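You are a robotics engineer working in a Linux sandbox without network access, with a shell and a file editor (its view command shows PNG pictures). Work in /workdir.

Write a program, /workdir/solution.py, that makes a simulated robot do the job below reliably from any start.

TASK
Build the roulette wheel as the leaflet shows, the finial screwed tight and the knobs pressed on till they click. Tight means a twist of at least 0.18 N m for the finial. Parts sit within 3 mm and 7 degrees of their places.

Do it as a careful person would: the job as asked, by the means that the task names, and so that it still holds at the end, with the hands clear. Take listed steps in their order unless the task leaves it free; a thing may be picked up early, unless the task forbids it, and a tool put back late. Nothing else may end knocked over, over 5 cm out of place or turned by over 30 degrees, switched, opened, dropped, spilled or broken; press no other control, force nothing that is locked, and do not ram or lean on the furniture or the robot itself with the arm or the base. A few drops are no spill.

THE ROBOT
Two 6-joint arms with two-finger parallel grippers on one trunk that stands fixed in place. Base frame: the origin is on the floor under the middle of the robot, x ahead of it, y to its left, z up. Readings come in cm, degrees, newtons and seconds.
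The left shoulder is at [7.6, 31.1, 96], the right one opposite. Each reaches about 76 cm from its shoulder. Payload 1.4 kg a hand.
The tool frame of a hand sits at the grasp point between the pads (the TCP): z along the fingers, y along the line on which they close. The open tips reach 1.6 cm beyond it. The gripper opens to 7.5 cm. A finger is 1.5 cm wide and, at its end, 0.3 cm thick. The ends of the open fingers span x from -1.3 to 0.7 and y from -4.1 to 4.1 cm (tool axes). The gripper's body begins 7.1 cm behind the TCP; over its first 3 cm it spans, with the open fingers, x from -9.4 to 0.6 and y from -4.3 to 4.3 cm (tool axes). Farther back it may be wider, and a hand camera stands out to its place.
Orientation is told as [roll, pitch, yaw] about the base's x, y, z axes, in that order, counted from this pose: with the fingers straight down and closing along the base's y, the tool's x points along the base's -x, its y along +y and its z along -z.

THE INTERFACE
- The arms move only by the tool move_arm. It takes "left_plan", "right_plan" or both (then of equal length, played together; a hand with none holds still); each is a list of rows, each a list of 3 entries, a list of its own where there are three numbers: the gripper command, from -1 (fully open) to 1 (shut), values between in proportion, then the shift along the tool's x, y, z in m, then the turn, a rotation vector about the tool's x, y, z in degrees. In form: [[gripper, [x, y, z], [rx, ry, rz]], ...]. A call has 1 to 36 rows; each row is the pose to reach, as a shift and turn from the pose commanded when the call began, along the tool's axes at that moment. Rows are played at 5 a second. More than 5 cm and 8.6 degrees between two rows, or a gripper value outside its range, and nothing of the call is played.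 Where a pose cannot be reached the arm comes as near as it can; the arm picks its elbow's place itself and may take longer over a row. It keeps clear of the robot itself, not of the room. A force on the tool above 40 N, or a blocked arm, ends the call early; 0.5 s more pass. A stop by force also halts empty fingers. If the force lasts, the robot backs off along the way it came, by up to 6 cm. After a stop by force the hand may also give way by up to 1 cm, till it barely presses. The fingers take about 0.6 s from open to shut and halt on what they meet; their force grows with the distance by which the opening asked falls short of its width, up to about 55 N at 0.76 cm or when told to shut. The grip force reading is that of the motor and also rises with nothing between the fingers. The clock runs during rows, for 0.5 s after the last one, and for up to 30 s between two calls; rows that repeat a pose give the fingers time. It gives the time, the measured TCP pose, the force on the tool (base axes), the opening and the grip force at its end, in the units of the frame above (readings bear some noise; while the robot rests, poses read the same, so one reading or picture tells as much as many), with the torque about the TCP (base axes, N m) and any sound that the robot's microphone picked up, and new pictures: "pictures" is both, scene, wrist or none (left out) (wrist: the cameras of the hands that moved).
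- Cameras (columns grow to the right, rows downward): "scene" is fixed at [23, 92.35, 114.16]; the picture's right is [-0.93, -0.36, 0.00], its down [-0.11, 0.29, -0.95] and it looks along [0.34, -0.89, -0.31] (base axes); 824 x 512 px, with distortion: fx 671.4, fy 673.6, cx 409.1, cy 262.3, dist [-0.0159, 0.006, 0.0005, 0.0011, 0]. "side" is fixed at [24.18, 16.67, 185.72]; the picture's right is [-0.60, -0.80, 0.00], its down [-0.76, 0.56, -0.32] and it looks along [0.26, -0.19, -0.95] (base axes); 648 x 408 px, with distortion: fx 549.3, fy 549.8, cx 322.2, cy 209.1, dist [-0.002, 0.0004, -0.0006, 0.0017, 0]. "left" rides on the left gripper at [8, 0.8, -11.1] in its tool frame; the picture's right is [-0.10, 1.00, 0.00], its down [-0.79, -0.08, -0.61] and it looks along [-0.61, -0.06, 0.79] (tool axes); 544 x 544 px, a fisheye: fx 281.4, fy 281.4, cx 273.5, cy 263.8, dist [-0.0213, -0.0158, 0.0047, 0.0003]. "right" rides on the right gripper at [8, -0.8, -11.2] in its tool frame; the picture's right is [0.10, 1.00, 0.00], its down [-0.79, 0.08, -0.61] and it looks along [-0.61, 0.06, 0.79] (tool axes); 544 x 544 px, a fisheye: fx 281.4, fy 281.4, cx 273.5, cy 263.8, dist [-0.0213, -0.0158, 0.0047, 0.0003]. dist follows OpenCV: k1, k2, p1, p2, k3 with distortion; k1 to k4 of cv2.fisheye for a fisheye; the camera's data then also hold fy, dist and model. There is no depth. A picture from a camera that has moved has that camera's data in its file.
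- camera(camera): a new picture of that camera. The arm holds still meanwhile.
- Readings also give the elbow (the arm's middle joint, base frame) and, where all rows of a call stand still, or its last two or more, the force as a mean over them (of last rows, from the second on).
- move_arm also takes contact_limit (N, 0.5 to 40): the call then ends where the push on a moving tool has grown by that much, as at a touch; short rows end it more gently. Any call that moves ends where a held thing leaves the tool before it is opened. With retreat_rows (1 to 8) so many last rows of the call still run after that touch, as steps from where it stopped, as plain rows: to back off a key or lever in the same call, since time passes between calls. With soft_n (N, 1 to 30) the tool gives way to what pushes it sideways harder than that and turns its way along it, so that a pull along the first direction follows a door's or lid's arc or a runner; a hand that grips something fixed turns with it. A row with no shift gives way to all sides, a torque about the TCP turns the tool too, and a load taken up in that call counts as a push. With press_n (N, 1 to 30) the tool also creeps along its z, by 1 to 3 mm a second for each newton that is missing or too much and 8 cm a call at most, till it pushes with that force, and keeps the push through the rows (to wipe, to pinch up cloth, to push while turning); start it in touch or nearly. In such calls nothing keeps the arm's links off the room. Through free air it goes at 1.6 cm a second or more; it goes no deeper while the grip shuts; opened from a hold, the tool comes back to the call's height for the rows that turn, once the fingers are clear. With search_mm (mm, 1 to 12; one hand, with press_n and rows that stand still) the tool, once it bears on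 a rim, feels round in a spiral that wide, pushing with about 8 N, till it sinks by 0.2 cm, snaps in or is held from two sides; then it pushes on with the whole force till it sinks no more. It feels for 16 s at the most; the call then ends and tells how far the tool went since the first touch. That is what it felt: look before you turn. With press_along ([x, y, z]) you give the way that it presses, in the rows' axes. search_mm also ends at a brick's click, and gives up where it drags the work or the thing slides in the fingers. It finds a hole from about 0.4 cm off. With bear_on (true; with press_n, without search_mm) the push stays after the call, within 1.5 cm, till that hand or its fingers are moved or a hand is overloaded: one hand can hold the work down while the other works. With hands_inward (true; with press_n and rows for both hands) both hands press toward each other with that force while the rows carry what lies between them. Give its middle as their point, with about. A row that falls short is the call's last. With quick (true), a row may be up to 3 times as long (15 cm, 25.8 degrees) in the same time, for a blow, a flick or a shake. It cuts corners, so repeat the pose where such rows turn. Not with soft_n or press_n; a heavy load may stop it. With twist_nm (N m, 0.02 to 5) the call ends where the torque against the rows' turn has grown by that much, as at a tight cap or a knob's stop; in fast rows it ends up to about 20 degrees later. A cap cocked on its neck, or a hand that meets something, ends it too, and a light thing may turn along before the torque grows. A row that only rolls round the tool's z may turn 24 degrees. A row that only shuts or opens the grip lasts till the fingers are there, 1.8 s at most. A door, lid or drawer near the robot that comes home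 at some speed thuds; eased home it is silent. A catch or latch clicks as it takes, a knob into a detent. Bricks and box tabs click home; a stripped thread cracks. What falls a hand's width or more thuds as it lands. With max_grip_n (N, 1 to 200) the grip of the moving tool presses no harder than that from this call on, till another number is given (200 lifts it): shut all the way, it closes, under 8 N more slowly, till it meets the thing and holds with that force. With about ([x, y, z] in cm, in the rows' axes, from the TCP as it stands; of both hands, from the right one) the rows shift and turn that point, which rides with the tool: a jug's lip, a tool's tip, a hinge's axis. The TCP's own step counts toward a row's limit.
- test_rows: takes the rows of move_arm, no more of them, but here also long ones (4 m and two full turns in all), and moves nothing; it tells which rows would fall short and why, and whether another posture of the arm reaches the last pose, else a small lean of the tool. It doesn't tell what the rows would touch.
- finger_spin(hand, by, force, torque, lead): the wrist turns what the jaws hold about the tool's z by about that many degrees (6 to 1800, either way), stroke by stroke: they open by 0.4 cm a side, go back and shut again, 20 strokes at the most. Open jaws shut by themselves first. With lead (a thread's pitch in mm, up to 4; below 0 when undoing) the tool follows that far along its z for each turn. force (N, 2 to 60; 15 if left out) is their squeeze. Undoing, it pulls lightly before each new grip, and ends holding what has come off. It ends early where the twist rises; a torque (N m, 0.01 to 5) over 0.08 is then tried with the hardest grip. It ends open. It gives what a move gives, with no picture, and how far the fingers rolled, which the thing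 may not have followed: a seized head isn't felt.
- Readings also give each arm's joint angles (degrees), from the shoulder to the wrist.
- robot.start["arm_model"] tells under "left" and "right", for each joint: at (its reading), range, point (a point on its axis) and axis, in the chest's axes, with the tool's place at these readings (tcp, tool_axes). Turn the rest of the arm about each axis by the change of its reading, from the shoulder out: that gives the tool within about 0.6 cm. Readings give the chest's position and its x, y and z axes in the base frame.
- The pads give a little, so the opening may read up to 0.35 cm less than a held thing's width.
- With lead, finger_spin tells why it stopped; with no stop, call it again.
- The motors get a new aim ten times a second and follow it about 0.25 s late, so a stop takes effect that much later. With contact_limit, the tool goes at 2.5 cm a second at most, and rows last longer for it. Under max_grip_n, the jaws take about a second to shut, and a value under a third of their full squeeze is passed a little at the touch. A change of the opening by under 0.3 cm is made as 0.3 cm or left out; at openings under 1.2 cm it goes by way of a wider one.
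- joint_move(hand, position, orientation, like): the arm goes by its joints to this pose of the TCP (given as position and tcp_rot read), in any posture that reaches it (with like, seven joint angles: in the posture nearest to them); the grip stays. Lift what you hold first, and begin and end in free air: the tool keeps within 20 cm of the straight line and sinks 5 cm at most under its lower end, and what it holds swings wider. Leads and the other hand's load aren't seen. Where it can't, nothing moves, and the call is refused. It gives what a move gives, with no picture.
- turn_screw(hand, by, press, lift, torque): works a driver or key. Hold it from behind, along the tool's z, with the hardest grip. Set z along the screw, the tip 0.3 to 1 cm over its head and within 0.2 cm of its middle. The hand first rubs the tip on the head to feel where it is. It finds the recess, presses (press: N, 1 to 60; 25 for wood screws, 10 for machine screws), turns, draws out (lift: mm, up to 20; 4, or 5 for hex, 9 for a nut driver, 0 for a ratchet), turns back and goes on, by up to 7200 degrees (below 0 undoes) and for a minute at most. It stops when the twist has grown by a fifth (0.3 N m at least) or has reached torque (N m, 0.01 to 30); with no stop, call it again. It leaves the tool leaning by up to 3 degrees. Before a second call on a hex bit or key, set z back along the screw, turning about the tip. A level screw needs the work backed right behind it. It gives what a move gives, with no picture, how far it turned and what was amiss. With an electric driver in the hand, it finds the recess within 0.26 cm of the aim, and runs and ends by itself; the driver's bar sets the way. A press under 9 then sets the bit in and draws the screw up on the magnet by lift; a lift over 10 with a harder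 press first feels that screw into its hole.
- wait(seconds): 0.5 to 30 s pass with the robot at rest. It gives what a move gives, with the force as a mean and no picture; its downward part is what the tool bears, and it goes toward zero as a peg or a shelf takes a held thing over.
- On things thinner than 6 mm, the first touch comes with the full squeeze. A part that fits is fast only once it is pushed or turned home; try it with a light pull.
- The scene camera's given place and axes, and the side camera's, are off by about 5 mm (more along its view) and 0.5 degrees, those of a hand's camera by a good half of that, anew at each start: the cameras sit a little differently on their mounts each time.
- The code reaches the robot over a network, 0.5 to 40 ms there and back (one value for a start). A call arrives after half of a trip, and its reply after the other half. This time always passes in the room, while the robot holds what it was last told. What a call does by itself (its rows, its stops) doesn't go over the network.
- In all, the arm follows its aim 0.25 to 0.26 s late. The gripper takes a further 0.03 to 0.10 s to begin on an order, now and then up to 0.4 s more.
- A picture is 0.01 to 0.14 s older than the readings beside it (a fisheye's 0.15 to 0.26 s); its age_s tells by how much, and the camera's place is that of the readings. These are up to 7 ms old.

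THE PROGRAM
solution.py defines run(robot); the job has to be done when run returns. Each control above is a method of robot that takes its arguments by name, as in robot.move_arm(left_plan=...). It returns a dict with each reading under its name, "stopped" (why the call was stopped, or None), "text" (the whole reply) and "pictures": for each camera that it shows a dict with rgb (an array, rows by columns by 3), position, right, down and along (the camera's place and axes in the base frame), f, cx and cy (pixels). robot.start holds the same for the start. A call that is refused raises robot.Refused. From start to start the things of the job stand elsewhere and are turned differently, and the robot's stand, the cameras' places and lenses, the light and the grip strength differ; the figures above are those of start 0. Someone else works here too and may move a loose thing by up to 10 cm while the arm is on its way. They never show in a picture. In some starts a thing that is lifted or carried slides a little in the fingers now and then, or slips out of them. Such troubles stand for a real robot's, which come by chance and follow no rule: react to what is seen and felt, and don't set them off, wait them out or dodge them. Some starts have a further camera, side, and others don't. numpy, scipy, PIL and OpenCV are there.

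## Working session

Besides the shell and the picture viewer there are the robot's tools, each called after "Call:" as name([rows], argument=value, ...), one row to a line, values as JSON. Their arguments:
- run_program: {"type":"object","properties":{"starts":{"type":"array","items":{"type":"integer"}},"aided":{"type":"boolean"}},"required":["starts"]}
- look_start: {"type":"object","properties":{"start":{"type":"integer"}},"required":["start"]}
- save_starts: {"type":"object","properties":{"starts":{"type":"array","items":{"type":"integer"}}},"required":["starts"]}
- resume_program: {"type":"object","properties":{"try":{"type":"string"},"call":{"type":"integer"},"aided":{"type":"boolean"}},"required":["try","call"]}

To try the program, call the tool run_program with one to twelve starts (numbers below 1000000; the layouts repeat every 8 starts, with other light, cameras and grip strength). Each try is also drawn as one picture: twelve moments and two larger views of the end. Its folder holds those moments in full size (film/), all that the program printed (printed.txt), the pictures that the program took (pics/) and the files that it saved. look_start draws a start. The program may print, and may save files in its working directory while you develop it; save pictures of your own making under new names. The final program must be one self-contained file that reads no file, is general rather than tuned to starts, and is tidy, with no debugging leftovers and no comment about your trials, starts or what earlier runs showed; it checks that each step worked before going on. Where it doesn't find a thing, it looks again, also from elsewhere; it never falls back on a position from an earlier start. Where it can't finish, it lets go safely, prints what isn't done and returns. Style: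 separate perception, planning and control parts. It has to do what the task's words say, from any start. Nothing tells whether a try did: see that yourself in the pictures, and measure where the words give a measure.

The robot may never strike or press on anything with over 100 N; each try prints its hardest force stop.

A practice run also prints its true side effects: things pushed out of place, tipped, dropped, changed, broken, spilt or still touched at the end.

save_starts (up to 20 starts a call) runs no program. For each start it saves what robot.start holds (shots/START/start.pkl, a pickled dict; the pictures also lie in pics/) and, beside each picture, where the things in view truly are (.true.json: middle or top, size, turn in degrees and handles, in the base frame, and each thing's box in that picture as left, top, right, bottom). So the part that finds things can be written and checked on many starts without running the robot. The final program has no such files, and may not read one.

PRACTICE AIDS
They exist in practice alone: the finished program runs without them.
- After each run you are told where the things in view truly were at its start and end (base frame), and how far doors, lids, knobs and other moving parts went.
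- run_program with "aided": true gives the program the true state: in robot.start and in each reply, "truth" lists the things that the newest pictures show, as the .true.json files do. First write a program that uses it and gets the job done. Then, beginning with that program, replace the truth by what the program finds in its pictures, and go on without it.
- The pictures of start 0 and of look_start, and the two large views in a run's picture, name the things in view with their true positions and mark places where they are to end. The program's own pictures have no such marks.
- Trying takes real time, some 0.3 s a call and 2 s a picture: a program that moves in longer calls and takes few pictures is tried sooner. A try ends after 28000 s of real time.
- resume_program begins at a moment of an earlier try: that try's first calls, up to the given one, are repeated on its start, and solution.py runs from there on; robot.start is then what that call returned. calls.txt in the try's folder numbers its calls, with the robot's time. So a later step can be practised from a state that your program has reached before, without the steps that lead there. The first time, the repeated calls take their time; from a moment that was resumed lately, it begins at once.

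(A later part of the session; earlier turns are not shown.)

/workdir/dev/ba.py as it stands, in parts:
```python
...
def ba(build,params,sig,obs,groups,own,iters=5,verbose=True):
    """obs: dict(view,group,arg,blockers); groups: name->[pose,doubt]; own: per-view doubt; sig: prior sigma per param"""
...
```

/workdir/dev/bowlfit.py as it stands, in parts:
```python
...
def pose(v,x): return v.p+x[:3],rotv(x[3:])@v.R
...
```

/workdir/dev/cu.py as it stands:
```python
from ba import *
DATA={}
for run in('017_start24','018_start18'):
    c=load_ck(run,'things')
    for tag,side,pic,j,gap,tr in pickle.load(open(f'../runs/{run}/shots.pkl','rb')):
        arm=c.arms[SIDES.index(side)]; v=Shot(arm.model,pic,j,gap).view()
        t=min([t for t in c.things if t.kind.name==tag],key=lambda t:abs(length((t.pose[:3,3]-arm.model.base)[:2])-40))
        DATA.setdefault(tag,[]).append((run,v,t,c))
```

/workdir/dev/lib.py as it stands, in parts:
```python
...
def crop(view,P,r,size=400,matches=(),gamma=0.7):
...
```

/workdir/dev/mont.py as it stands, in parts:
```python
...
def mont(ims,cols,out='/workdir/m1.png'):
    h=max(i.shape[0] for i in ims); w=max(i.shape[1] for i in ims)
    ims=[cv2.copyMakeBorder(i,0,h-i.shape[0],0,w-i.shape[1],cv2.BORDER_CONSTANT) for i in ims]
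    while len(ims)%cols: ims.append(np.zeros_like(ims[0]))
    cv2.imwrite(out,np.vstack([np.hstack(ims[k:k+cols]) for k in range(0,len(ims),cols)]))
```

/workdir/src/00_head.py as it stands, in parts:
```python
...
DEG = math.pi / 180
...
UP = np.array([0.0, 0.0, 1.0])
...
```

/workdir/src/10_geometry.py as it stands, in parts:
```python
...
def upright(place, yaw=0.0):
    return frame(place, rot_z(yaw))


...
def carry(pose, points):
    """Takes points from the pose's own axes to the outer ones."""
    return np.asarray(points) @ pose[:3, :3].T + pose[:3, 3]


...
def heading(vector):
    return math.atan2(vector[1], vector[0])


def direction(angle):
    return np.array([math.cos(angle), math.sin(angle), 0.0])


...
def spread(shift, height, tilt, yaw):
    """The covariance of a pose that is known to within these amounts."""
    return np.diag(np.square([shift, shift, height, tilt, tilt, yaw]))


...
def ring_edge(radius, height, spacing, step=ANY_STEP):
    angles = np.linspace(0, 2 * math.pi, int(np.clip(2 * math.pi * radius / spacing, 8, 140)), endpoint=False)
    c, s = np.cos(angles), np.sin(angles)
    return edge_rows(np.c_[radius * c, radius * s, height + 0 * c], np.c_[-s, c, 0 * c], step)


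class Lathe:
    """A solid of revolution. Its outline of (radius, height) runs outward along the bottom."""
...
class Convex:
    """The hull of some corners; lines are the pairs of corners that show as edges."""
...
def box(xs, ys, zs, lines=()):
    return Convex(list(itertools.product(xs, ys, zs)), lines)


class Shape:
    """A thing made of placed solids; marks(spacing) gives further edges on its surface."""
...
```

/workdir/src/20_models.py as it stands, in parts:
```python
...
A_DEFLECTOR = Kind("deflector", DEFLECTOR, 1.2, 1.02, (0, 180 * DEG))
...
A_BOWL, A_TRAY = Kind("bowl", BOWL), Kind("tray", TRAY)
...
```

View /workdir/m1.png

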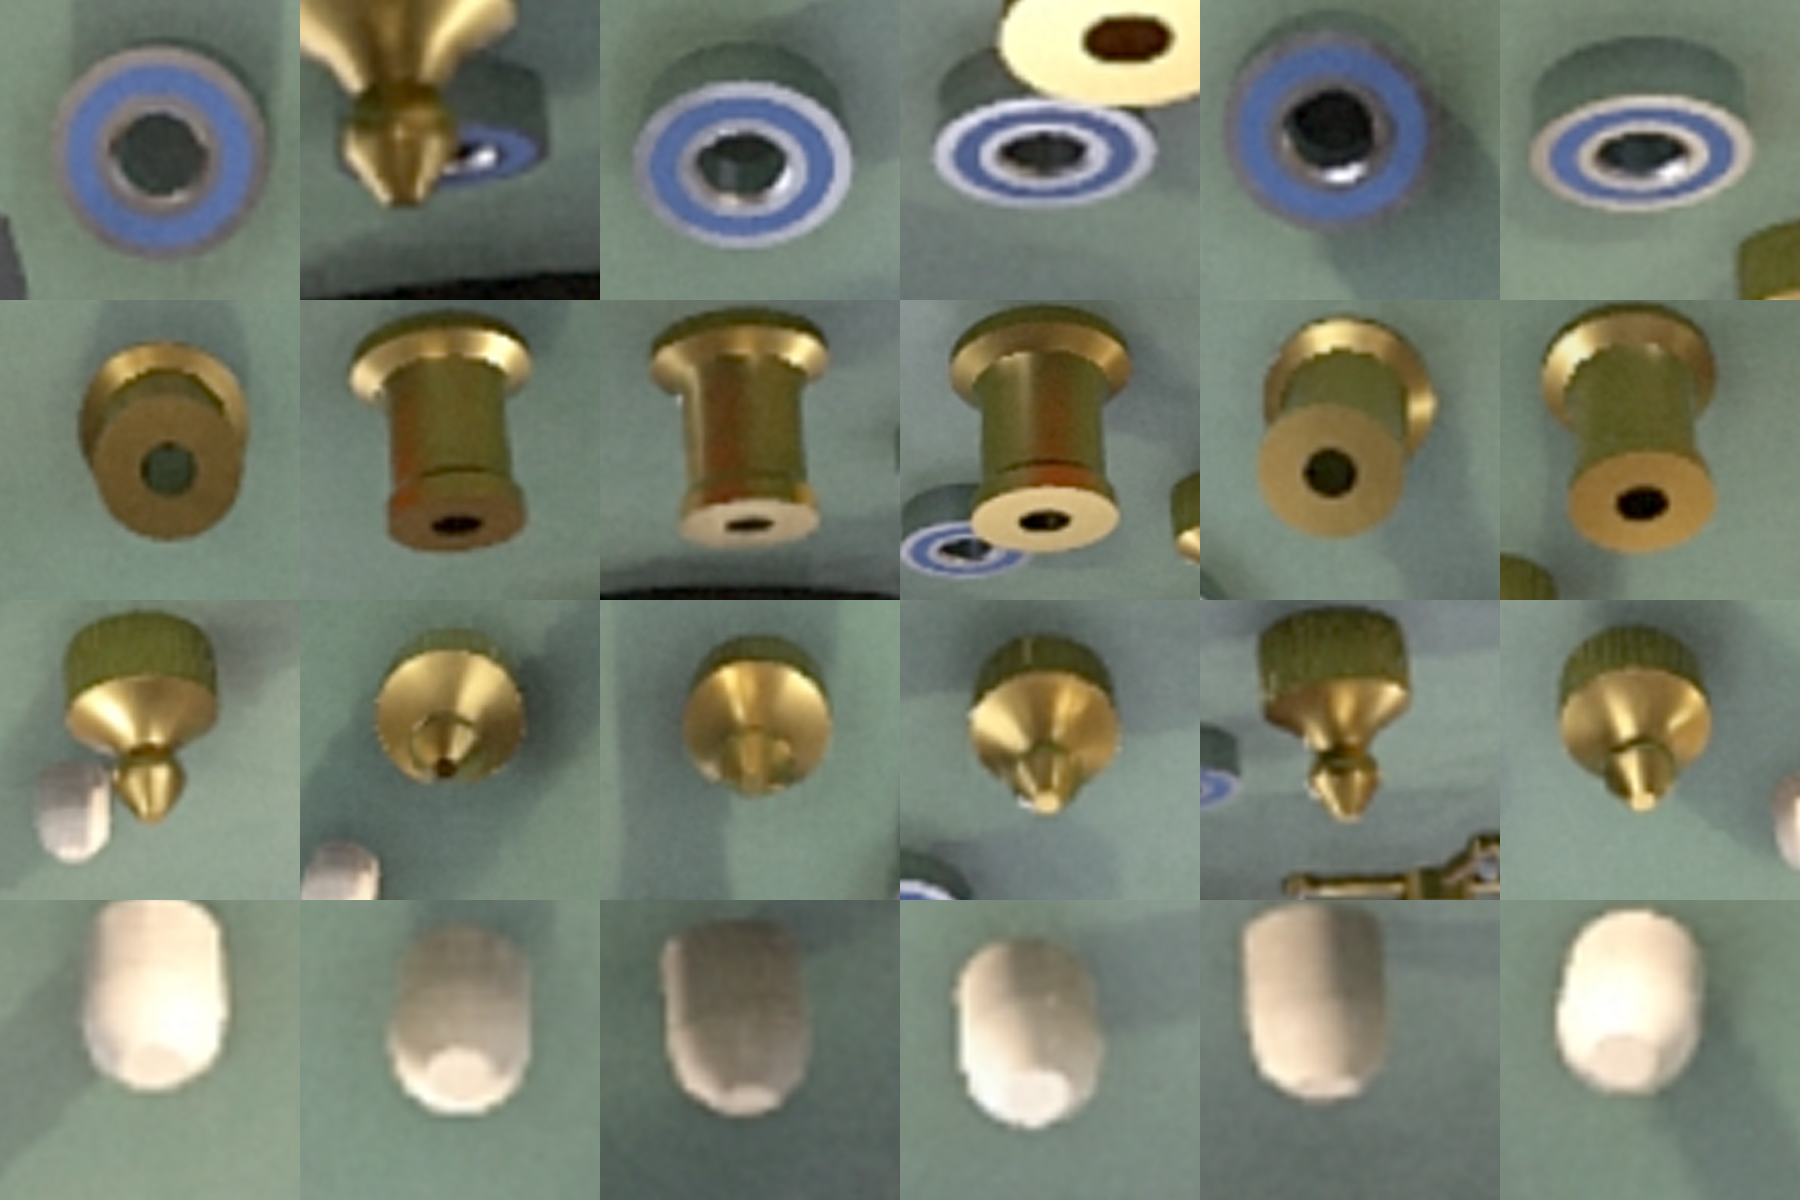

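```bash
cd /workdir/dev; cat >> cu.py <<'E'
def setup(tag,hdoubt=.12):
    obs=[];groups={}
    for run,v,t,c in DATA[tag]:
        bl=[(o.kind.shape,o.pose,.1) for o in c.things if o is not t and o.kind not in(A_TRAY,A_DEFLECTOR)]
        obs.append(dict(view=v,group=run,blockers=bl)); groups[run]=[t.pose.copy(),spread(.3,hdoubt,.4*DEG,2*DEG)]
    return obs,groups
OWN=spread(.06,.05,.15*DEG,.2*DEG)
def show(obs,M,h,r,size=300): return [crop(o['view'],carry(m.pose,(0,0,h)),r,size,[m]) for o,m in zip(obs,M)]
E
python - <<'E'
from cu import *
ims=[]
def bearing(P,a): return Shape([Lathe([(P['ri'],0),(P['R'],0),(P['R'],P['h']),(P['ri'],P['h'])],(1,2,3),(1,))],lambda s:[ring_edge(P['so'],P['hs'],s,(0,0,1)),ring_edge(P['si'],P['hs'],s,(0,0,-1))])
obs,g=setup('bearing'); P,M=ba(bearing,dict(ri=.65,R=1.5,h=1.,so=1.3,si=.85,hs=1.0),{'*':.1,'R':.02,'h':.03,'hs':.03},obs,g,OWN); ims+=show(obs,M,.5,2.2)[:6]; print([x[0][:3,3] for x in g.values()])
def turret(P,a): return Shape([Lathe([(P['ri'],0),(P['R'],0),(P['R'],P['z1']),(P['r2'],P['z2']),(P['r3'],P['z3']),(P['r4'],P['z4']),(P['r4'],P['h']),(P['ri'],P['h'])],(1,2,3,5,6,7),(3,5))])
obs,g=setup('turret'); P,M=ba(turret,dict(ri=.42,R=1.5,z1=.3,r2=1.0,z2=.6,r3=.95,z3=2.8,r4=1.1,z4=3.0,h=3.4),{'*':.1,'R':.02,'h':.03},obs,g,OWN); ims+=show(obs,M,1.7,2.6)[:6]; print([x[0][:3,3] for x in g.values()])
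def finial(P,a): return Shape([Lathe([(0,0),(P['R'],0),(P['R'],P['z1']),(P['r2'],P['z2']),(P['r3'],P['z3']),(P['r4'],P['h']),(0,P['h'])],(1,2,4,5),(1,2,4))])
obs,g=setup('finial'); P,M=ba(finial,dict(R=1.3,z1=1.3,r2=.35,z2=2.2,r3=.53,z3=2.6,r4=.17,h=3.4),{'*':.1,'R':.02,'h':.03},obs,g,OWN); ims+=show(obs,M,1.7,2.6)[:6]; print([x[0][:3,3] for x in g.values()])
def knob(P,a): return Shape([Lathe([(0,0),(P['r0'],0),(P['R'],P['z1']),(P['R'],P['z2']),(P['r3'],P['z3']),(P['r4'],P['h']),(0,P['h'])],(1,3,4,5),(1,2,3,4))])
obs,g=setup('knob'); P,M=ba(knob,dict(r0=.65,R=.75,z1=.3,z2=1.1,r3=.6,z3=1.55,r4=.33,h=1.8),{'*':.1,'R':.02,'h':.03},obs,g,OWN); ims+=show(obs,M,.9,1.6)[:6]; print([x[0][:3,3] for x in g.values()])
mont(ims,6)
print([(c.table) for _,_,_,c in DATA['knob']])
E
```

```text
score [0.94 0.8  0.94 0.97 0.86 0.95]
ri=0.641, R=1.589, h=0.988, so=1.341, si=0.934, hs=1.004
[array([49.5 , 27.4 , 73.98])]
score [0.91 0.91 0.93 0.93 0.89 0.92 0.95 0.89 0.93 0.83]
ri=0.423, R=1.585, z1=0.351, r2=1.177, z2=0.657, r3=0.961, z3=2.801?, r4=1.194, z4=3.002, h=3.381
[array([42.98, 27.42, 74.  ]), array([28.94, -8.25, 74.4 ])]
score [0.9  0.82 0.91 0.94 0.95 0.96]
R=1.304, z1=1.357, r2=0.296?, z2=2.127?, r3=0.574, z3=2.757, r4=0.183, h=3.395
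[array([47.15, 33.11, 73.93])]
score [0.79 0.83 0.92 0.85 0.88 0.78 0.9  0.91 0.86]
r0=0.742, R=0.753, z1=0.303?, z2=1.113, r3=0.667, z3=1.495, r4=0.361, h=1.808
[array([55.55, 34.93, 73.87]), array([42.07,  7.36, 74.65])]
[np.float64(74.32071522376407), np.float64(74.32071522376407), np.float64(74.32071522376407), np.float64(74.32071522376407), np.float64(74.32071522376407), np.float64(74.32071522376407), np.float64(74.17714584415333), np.float64(74.17714584415333), np.float64(74.17714584415333)]
```

View /workdir/m1.png

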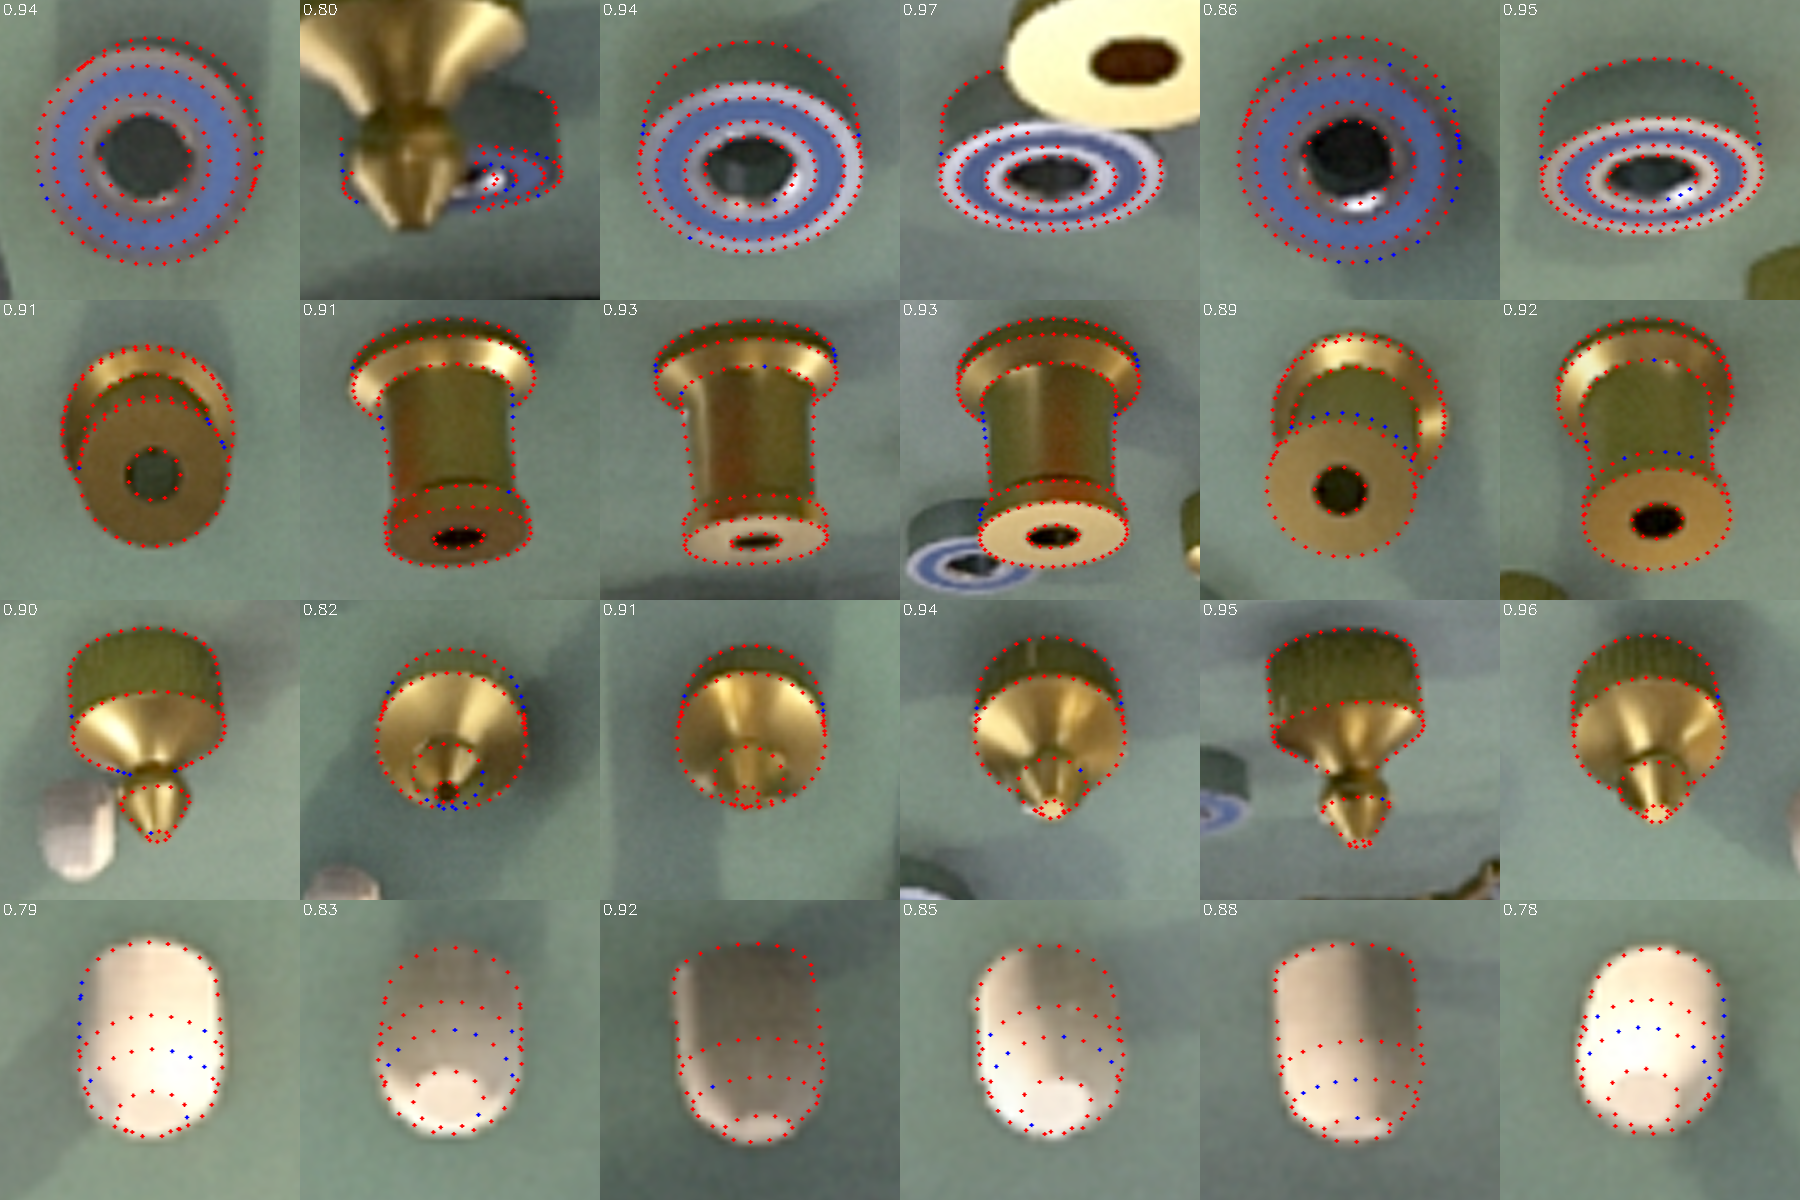

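```bash
cd /workdir/dev; python - <<'E'
from cu import *
ims=[]
for run,v,t,c in DATA['cross'][2:8]: ims.append(crop(v,t.pose[:3,3]+UP*.5,6,600))
mont(ims,3)
ims=[]
for run,v,t,c in DATA['deflector']: ims.append(crop(v,t.pose[:3,3]+UP*1.3,2,300))
for run,v,t,c in DATA['deflector'][::2]: ims.append(crop(v,c.things[-1].pose[:3,3]+UP*1.3,11,300))
mont(ims,6,'/workdir/m2.png')
E
```

```text
(no output)
```

View /workdir/m1.png

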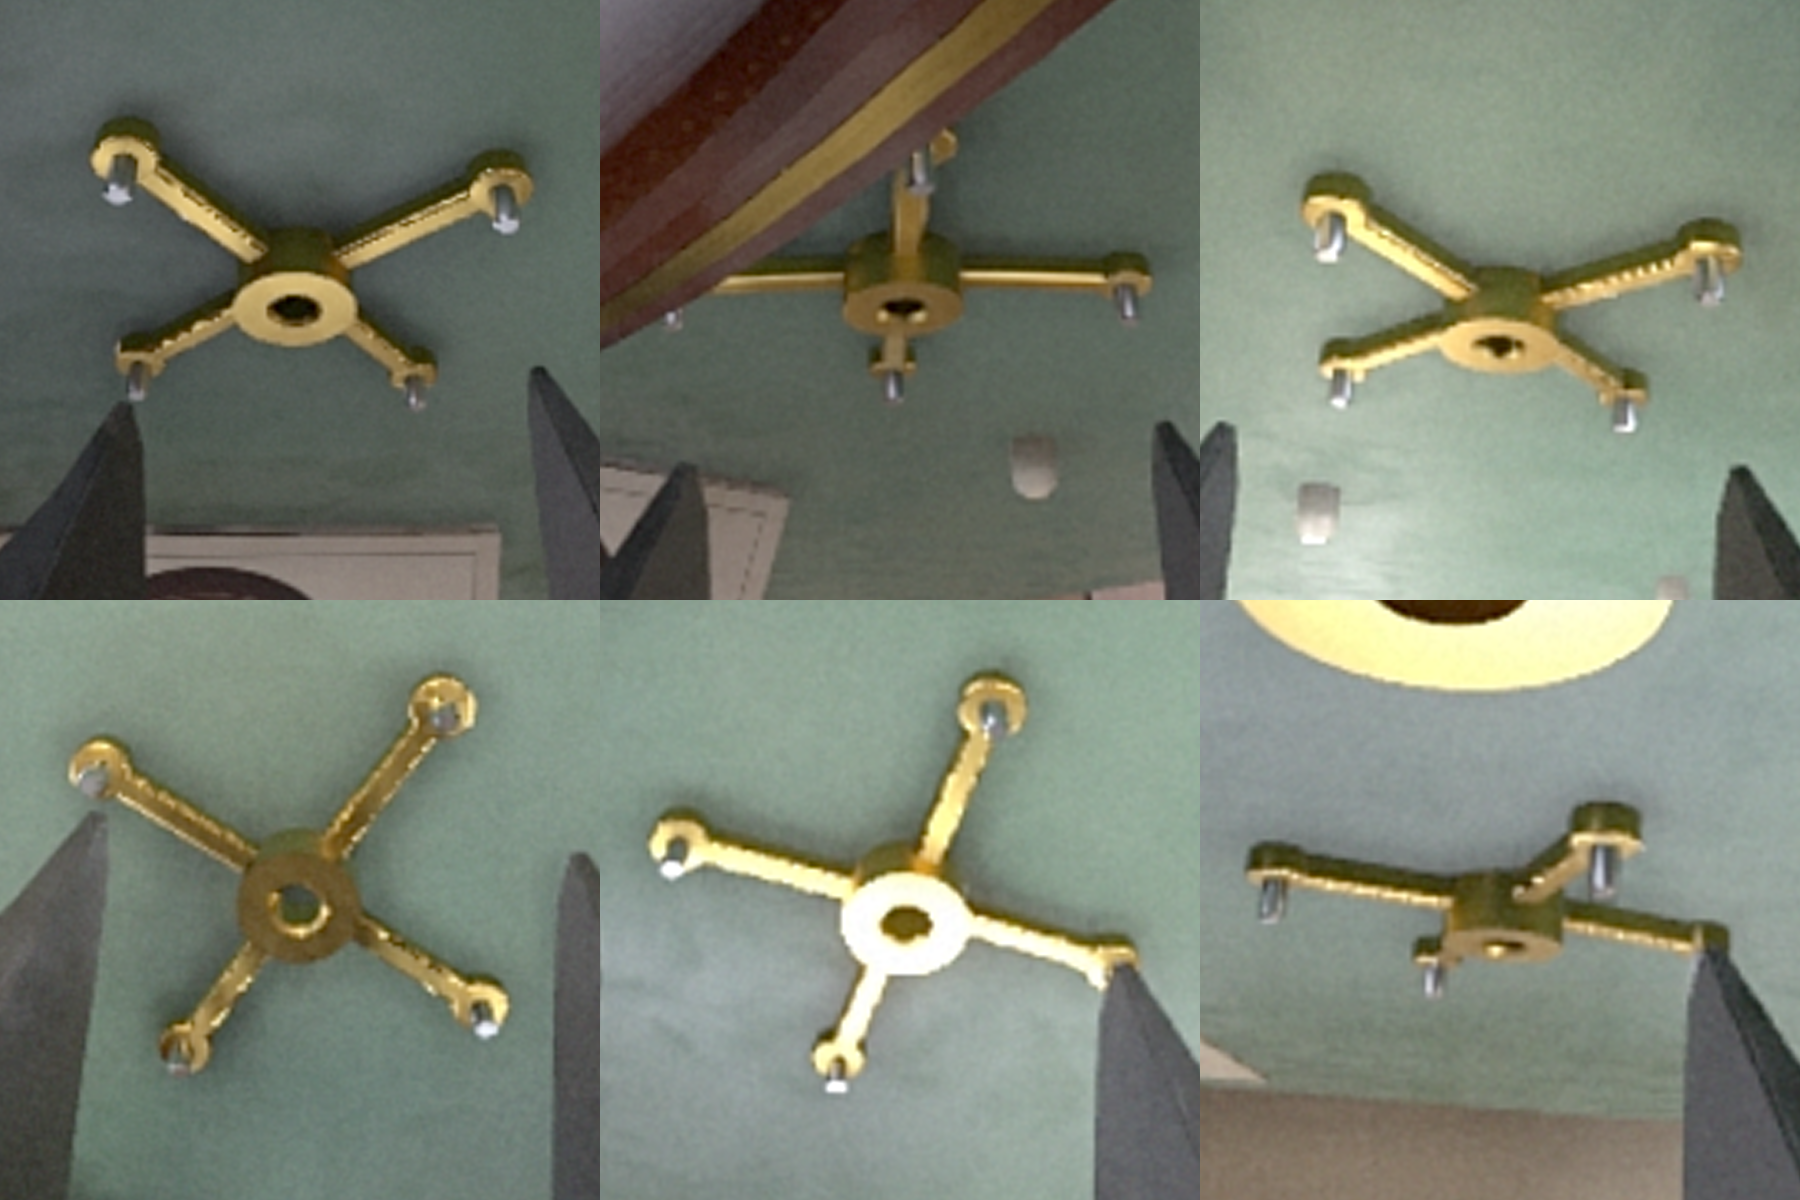

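View /workdir/m2.png

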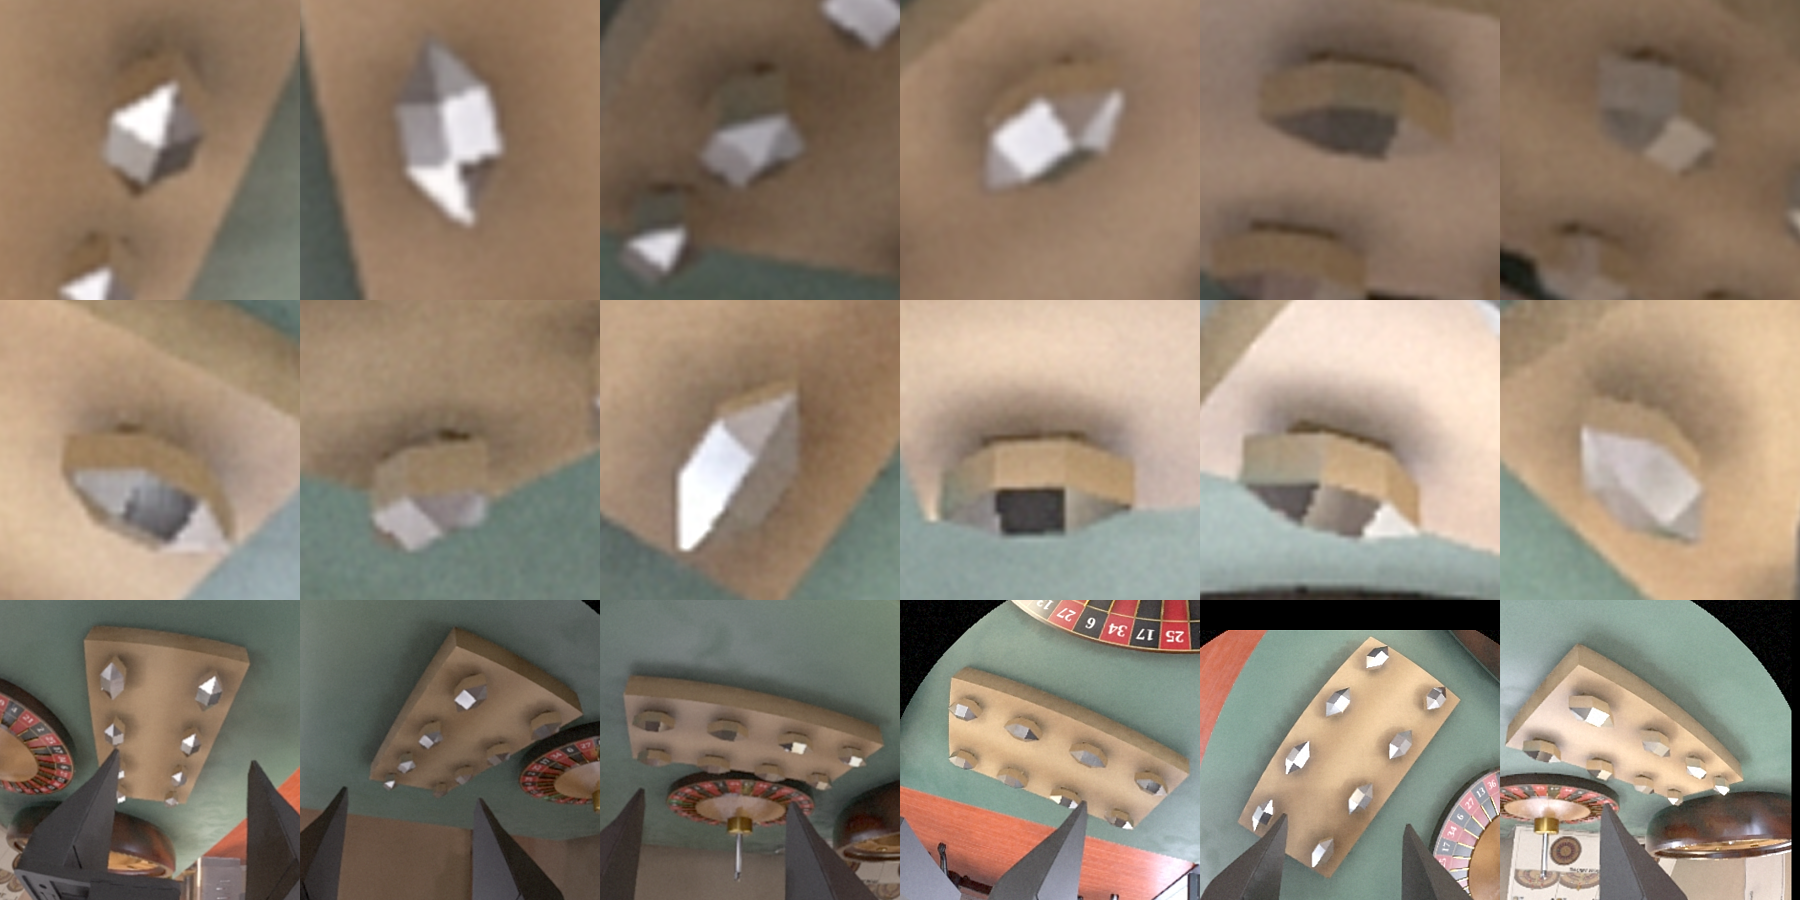

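```bash
cd /workdir/dev; python - <<'E'
from cu import *
def cross(P,a):
    pins=[P['L']*direction(k*90*DEG) for k in range(4)]
    return Shape([Lathe([(P['ri'],0),(P['R'],0),(P['R'],P['h']),(P['ri'],P['h'])],(1,2,3),(1,))]
      +[(s,upright(p,heading(p))) for p in pins for s in(box((-3.4,-.55),(-P['w'],P['w']),(P['b0'],P['b1']),[(1,5),(3,7),(0,4),(2,6)]),
        Lathe([(0,0),(P['rd'],0),(P['rd'],P['hd']),(P['rp'],P['hd']),(P['rp'],P['hp']),(0,P['hp'])],(1,2,4),(3,)))])
obs,g=setup('cross',.3); P,M=ba(cross,dict(L=4.55,ri=.5,R=1.2,h=1.1,w=.3,b0=0.02,b1=.5,rd=.65,hd=.5,rp=.25,hp=1.4),{'*':.1},obs,g,OWN,4); print([x[0][:3,3] for x in g.values()])
mont(show(obs,M,.5,6,600)[4:10],3)
def defl(P,a):
    return Convex([(x,y,z) for z in(P['z0'],P['z1']) for x,y in((P['L'],0),(P['l'],P['w']),(-P['l'],P['w']),(-P['L'],0),(-P['l'],-P['w']),(P['l'],-P['w']))]+[(P['lr'],0,P['h']),(-P['lr'],0,P['h'])],
      [(6,7),(7,8),(8,9),(9,10),(10,11),(11,6),(12,13),(12,6),(12,7),(12,11),(13,8),(13,9),(13,10),(1,2),(4,5)])
def tray(P,a):
    d=defl(P,a)
    return Shape([box((-P['X'],P['X']),(-P['Y'],P['Y']),(0,P['H']),[(1,3),(3,7),(7,5),(5,1),(0,2),(2,6),(6,4),(4,0)])]+[(d,upright((x*P['dx'],y*P['dy'],1.0))) for x in(-1.5,-.5,.5,1.5) for y in(-.5,.5)])
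obs,g=setup('deflector',.3)
for run,v,t,c in DATA['deflector']: g[run][0]=c.things[-1].pose.copy()
P,M=ba(tray,dict(X=9.3,Y=4.6,H=1.7,dx=4.6,dy=5.0,z0=.9,z1=1.5,L=1.3,l=.45,w=.6,lr=.45,h=1.95),{'*':.1,'X':.3,'Y':.3,'dx':.005,'dy':.005},obs,g,OWN*4,5); print([x[0][:3,3] for x in g.values()])
ims=[crop(o['view'],carry(m.pose,(0,0,1.5)),11,600,[m]) for o,m in list(zip(obs,M))[::2]]
mont(ims,3,'/workdir/m2.png')
E
```

```text
score [0.89 0.9  0.9  0.85 0.9  0.8  0.84 0.91 0.88 0.83]
L=4.554, ri=0.515, R=1.194, h=1.161, w=0.263, b0=0.030, b1=0.484, rd=0.563, hd=0.507, rp=0.210, hp=1.327
[array([65.24, 26.07, 73.98]), array([44.36, -7.87, 74.46])]
score [0.59 0.67 0.56 0.61 0.75 0.78 0.68 0.76 0.64 0.56 0.53 0.61]
X=9.250, Y=4.591, H=1.602, dx=4.587, dy=5.007, z0=0.695, z1=1.384, L=1.295, l=0.445, w=0.608, lr=0.419, h=1.765
[array([ 50.91, -26.76,  74.1 ]), array([ 23.11, -59.08,  74.31])]
```

View /workdir/m2.png

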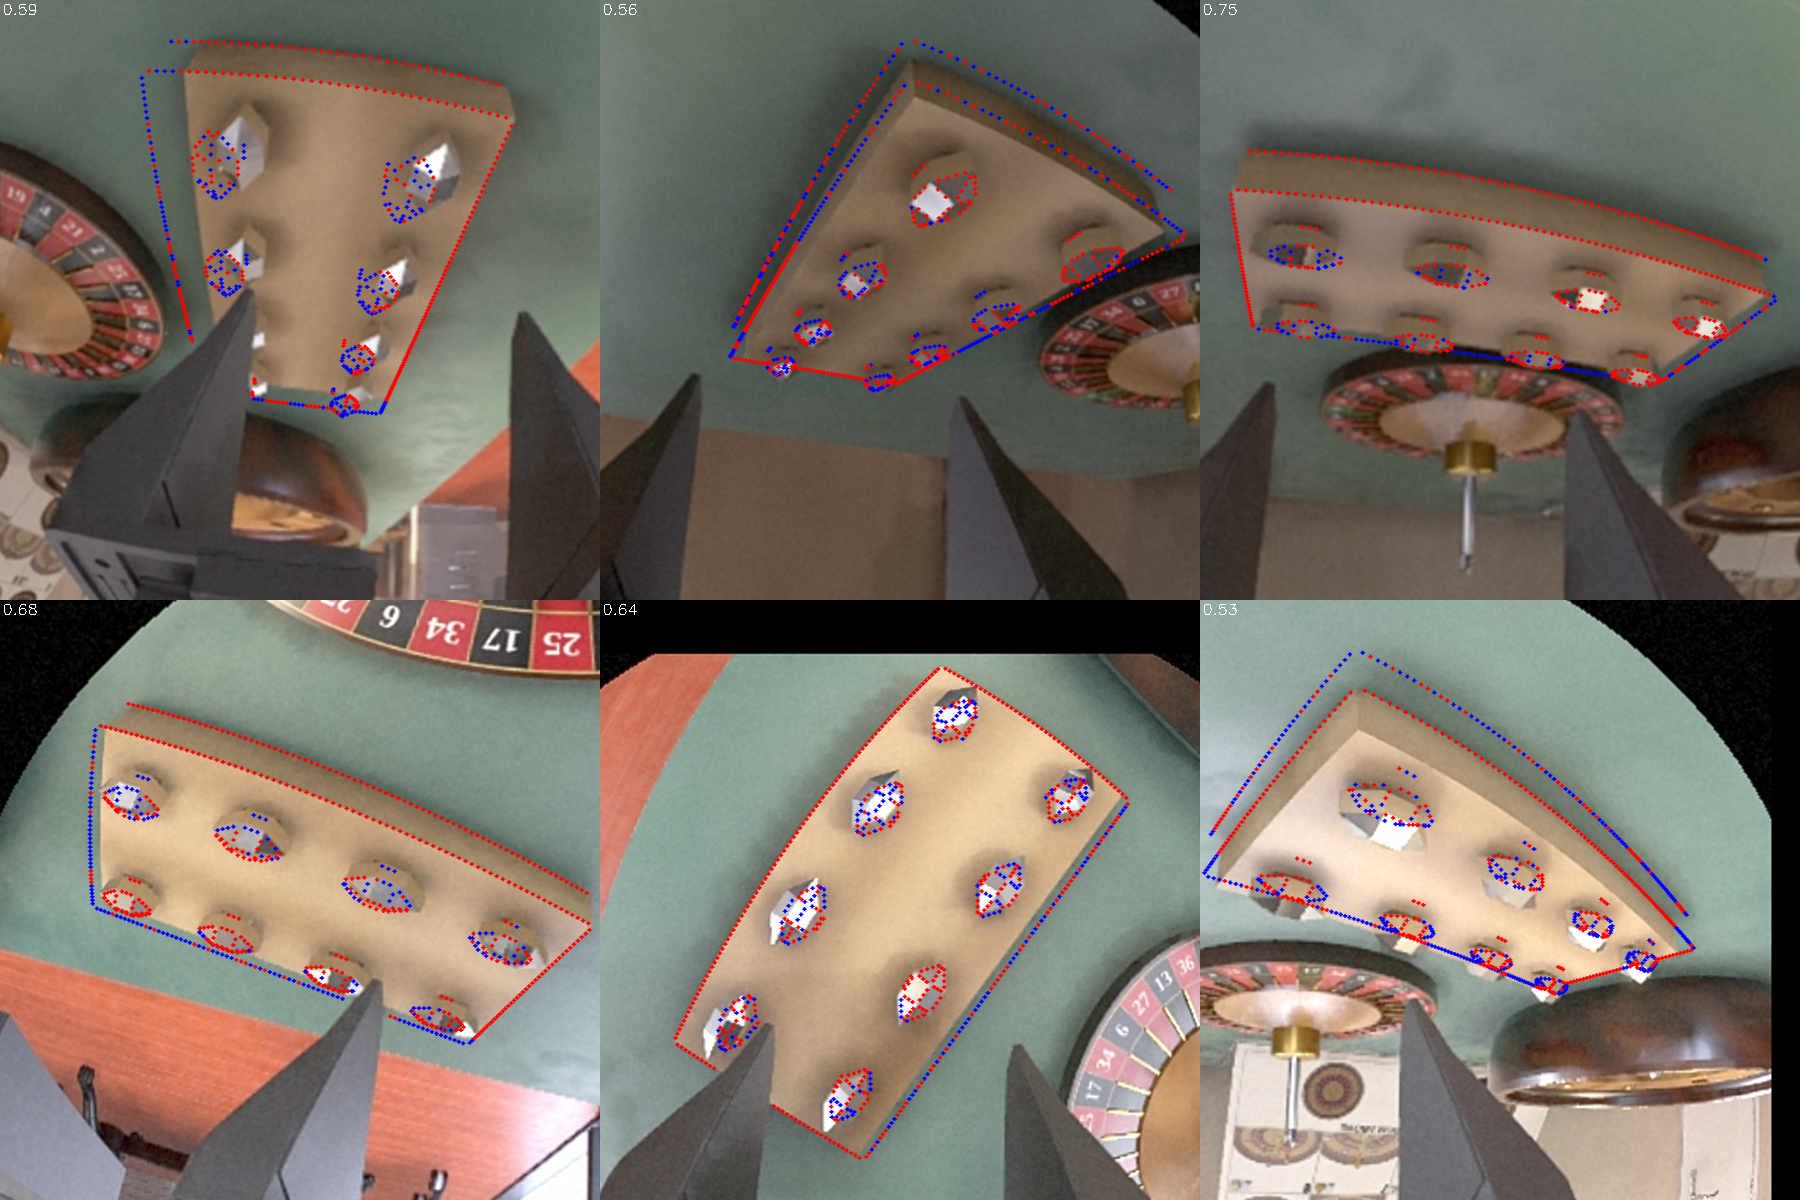

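```bash
cd /workdir/dev; cat > fit_tray.py <<'E'
from cu import *
def defl(P,a):
    return Convex([(x,y,z) for z in(P['z0'],P['z1']) for x,y in((P['L'],0),(P['l'],P['w']),(-P['l'],P['w']),(-P['L'],0),(-P['l'],-P['w']),(P['l'],-P['w']))]+[(P['lr'],0,P['h']),(-P['lr'],0,P['h'])],
      [(6,7),(7,8),(8,9),(9,10),(10,11),(11,6),(12,13),(12,6),(12,7),(12,11),(13,8),(13,9),(13,10),(1,2),(4,5)])
def tray(P,a):
    d=defl(P,a)
    return Shape([box((-P['X'],P['X']),(-P['Y'],P['Y']),(0,P['H']),[(1,3),(3,7),(7,5),(5,1),(0,2),(2,6),(6,4),(4,0)])]+[(d,upright((x*P['dx'],y*P['dy'],1.0))) for x in(-1.5,-.5,.5,1.5) for y in(-.5,.5)])
P=dict(X=8.9,Y=4.1,H=1.6,dx=4.6,dy=5.0,z0=.85,z1=1.45,L=1.3,l=.45,w=.6,lr=.45,h=1.95)
for it in range(2):
    obs,g=setup('deflector',.3)
    for run,v,t,c in DATA['deflector']: g[run][0]=c.things[-1].pose.copy()
    P,M=ba(tray,P,{'*':.1,'X':.3,'Y':.3,'H':.2,'dx':.005,'dy':.005},obs,g,OWN*4,4); print([x[0][:3,3] for x in g.values()])
ims=[crop(o['view'],carry(m.pose,(0,0,1.5)),11,600,[m]) for o,m in list(zip(obs,M))[::2]]
mont(ims,3,'/workdir/m2.png')
E
python fit_tray.py
```

```text
score [0.94 0.93 0.91 0.93 0.95 0.93 0.95 0.93 0.92 0.95 0.95 0.93]
X=8.803, Y=4.207, H=1.585, dx=4.598, dy=5.002, z0=0.882, z1=1.571, L=1.309, l=0.448, w=0.603, lr=0.405, h=1.943
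[array([ 50.63, -27.08,  73.97]), array([ 23.22, -59.14,  74.65])]
score [0.93 0.93 0.91 0.93 0.95 0.93 0.95 0.93 0.92 0.95 0.94 0.94]
X=8.803, Y=4.207, H=1.586, dx=4.598, dy=5.002, z0=0.885, z1=1.574, L=1.311, l=0.449, w=0.604, lr=0.404, h=1.943
[array([ 50.63, -27.08,  73.97]), array([ 23.23, -59.14,  74.65])]
```

View /workdir/m2.png

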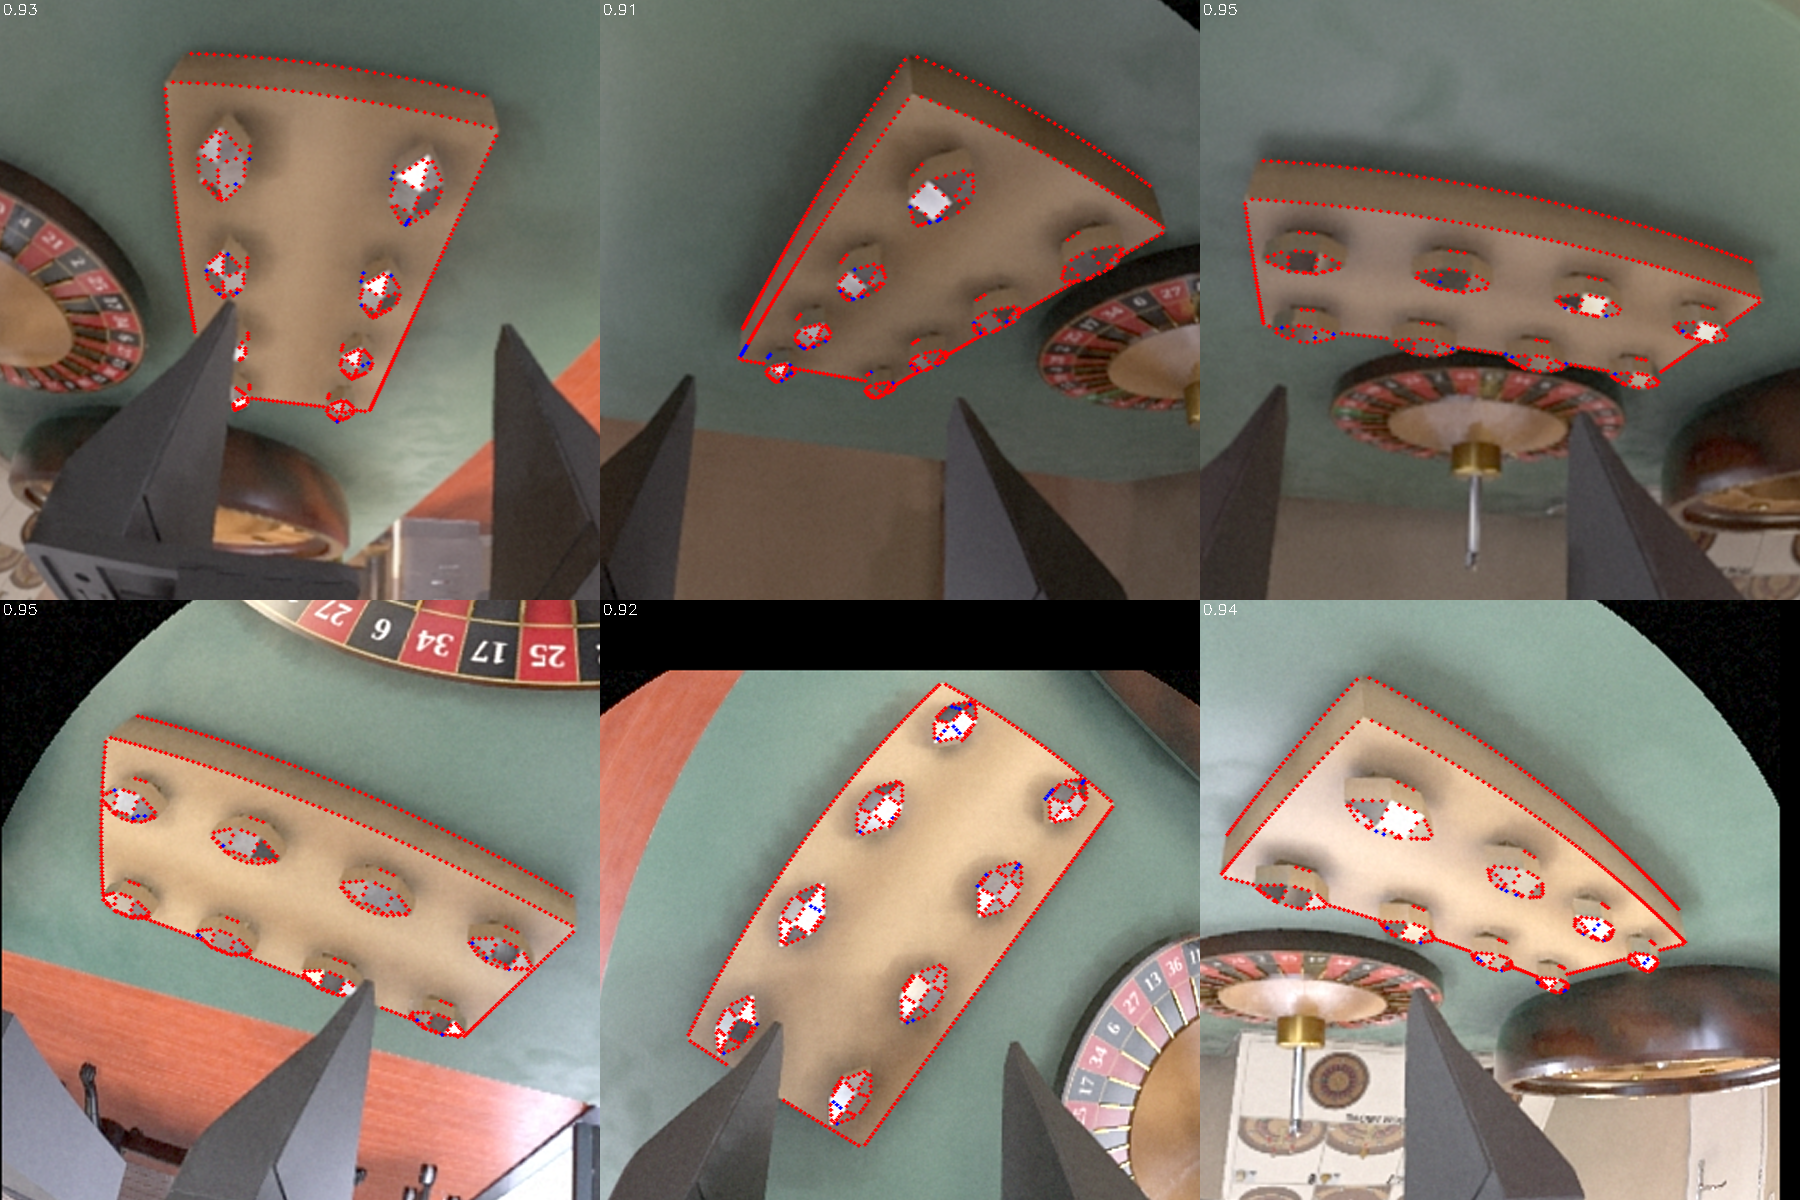

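```bash
cd /workdir/dev; python - <<'E'
from cu import *
ims=[]
for run,v,t,c in DATA['rotor'][:9:2]: ims.append(crop(v,t.pose[:3,3]+UP*3,12,600))
ims.append(np.vstack([np.hstack([crop(v,t.pose[:3,3]+UP*9.3,1.5,300) for run,v,t,c in DATA['rotor'][k:k+2]]) for k in(3,6)]))
mont(ims,3)
E
```

```text
(no output)
```

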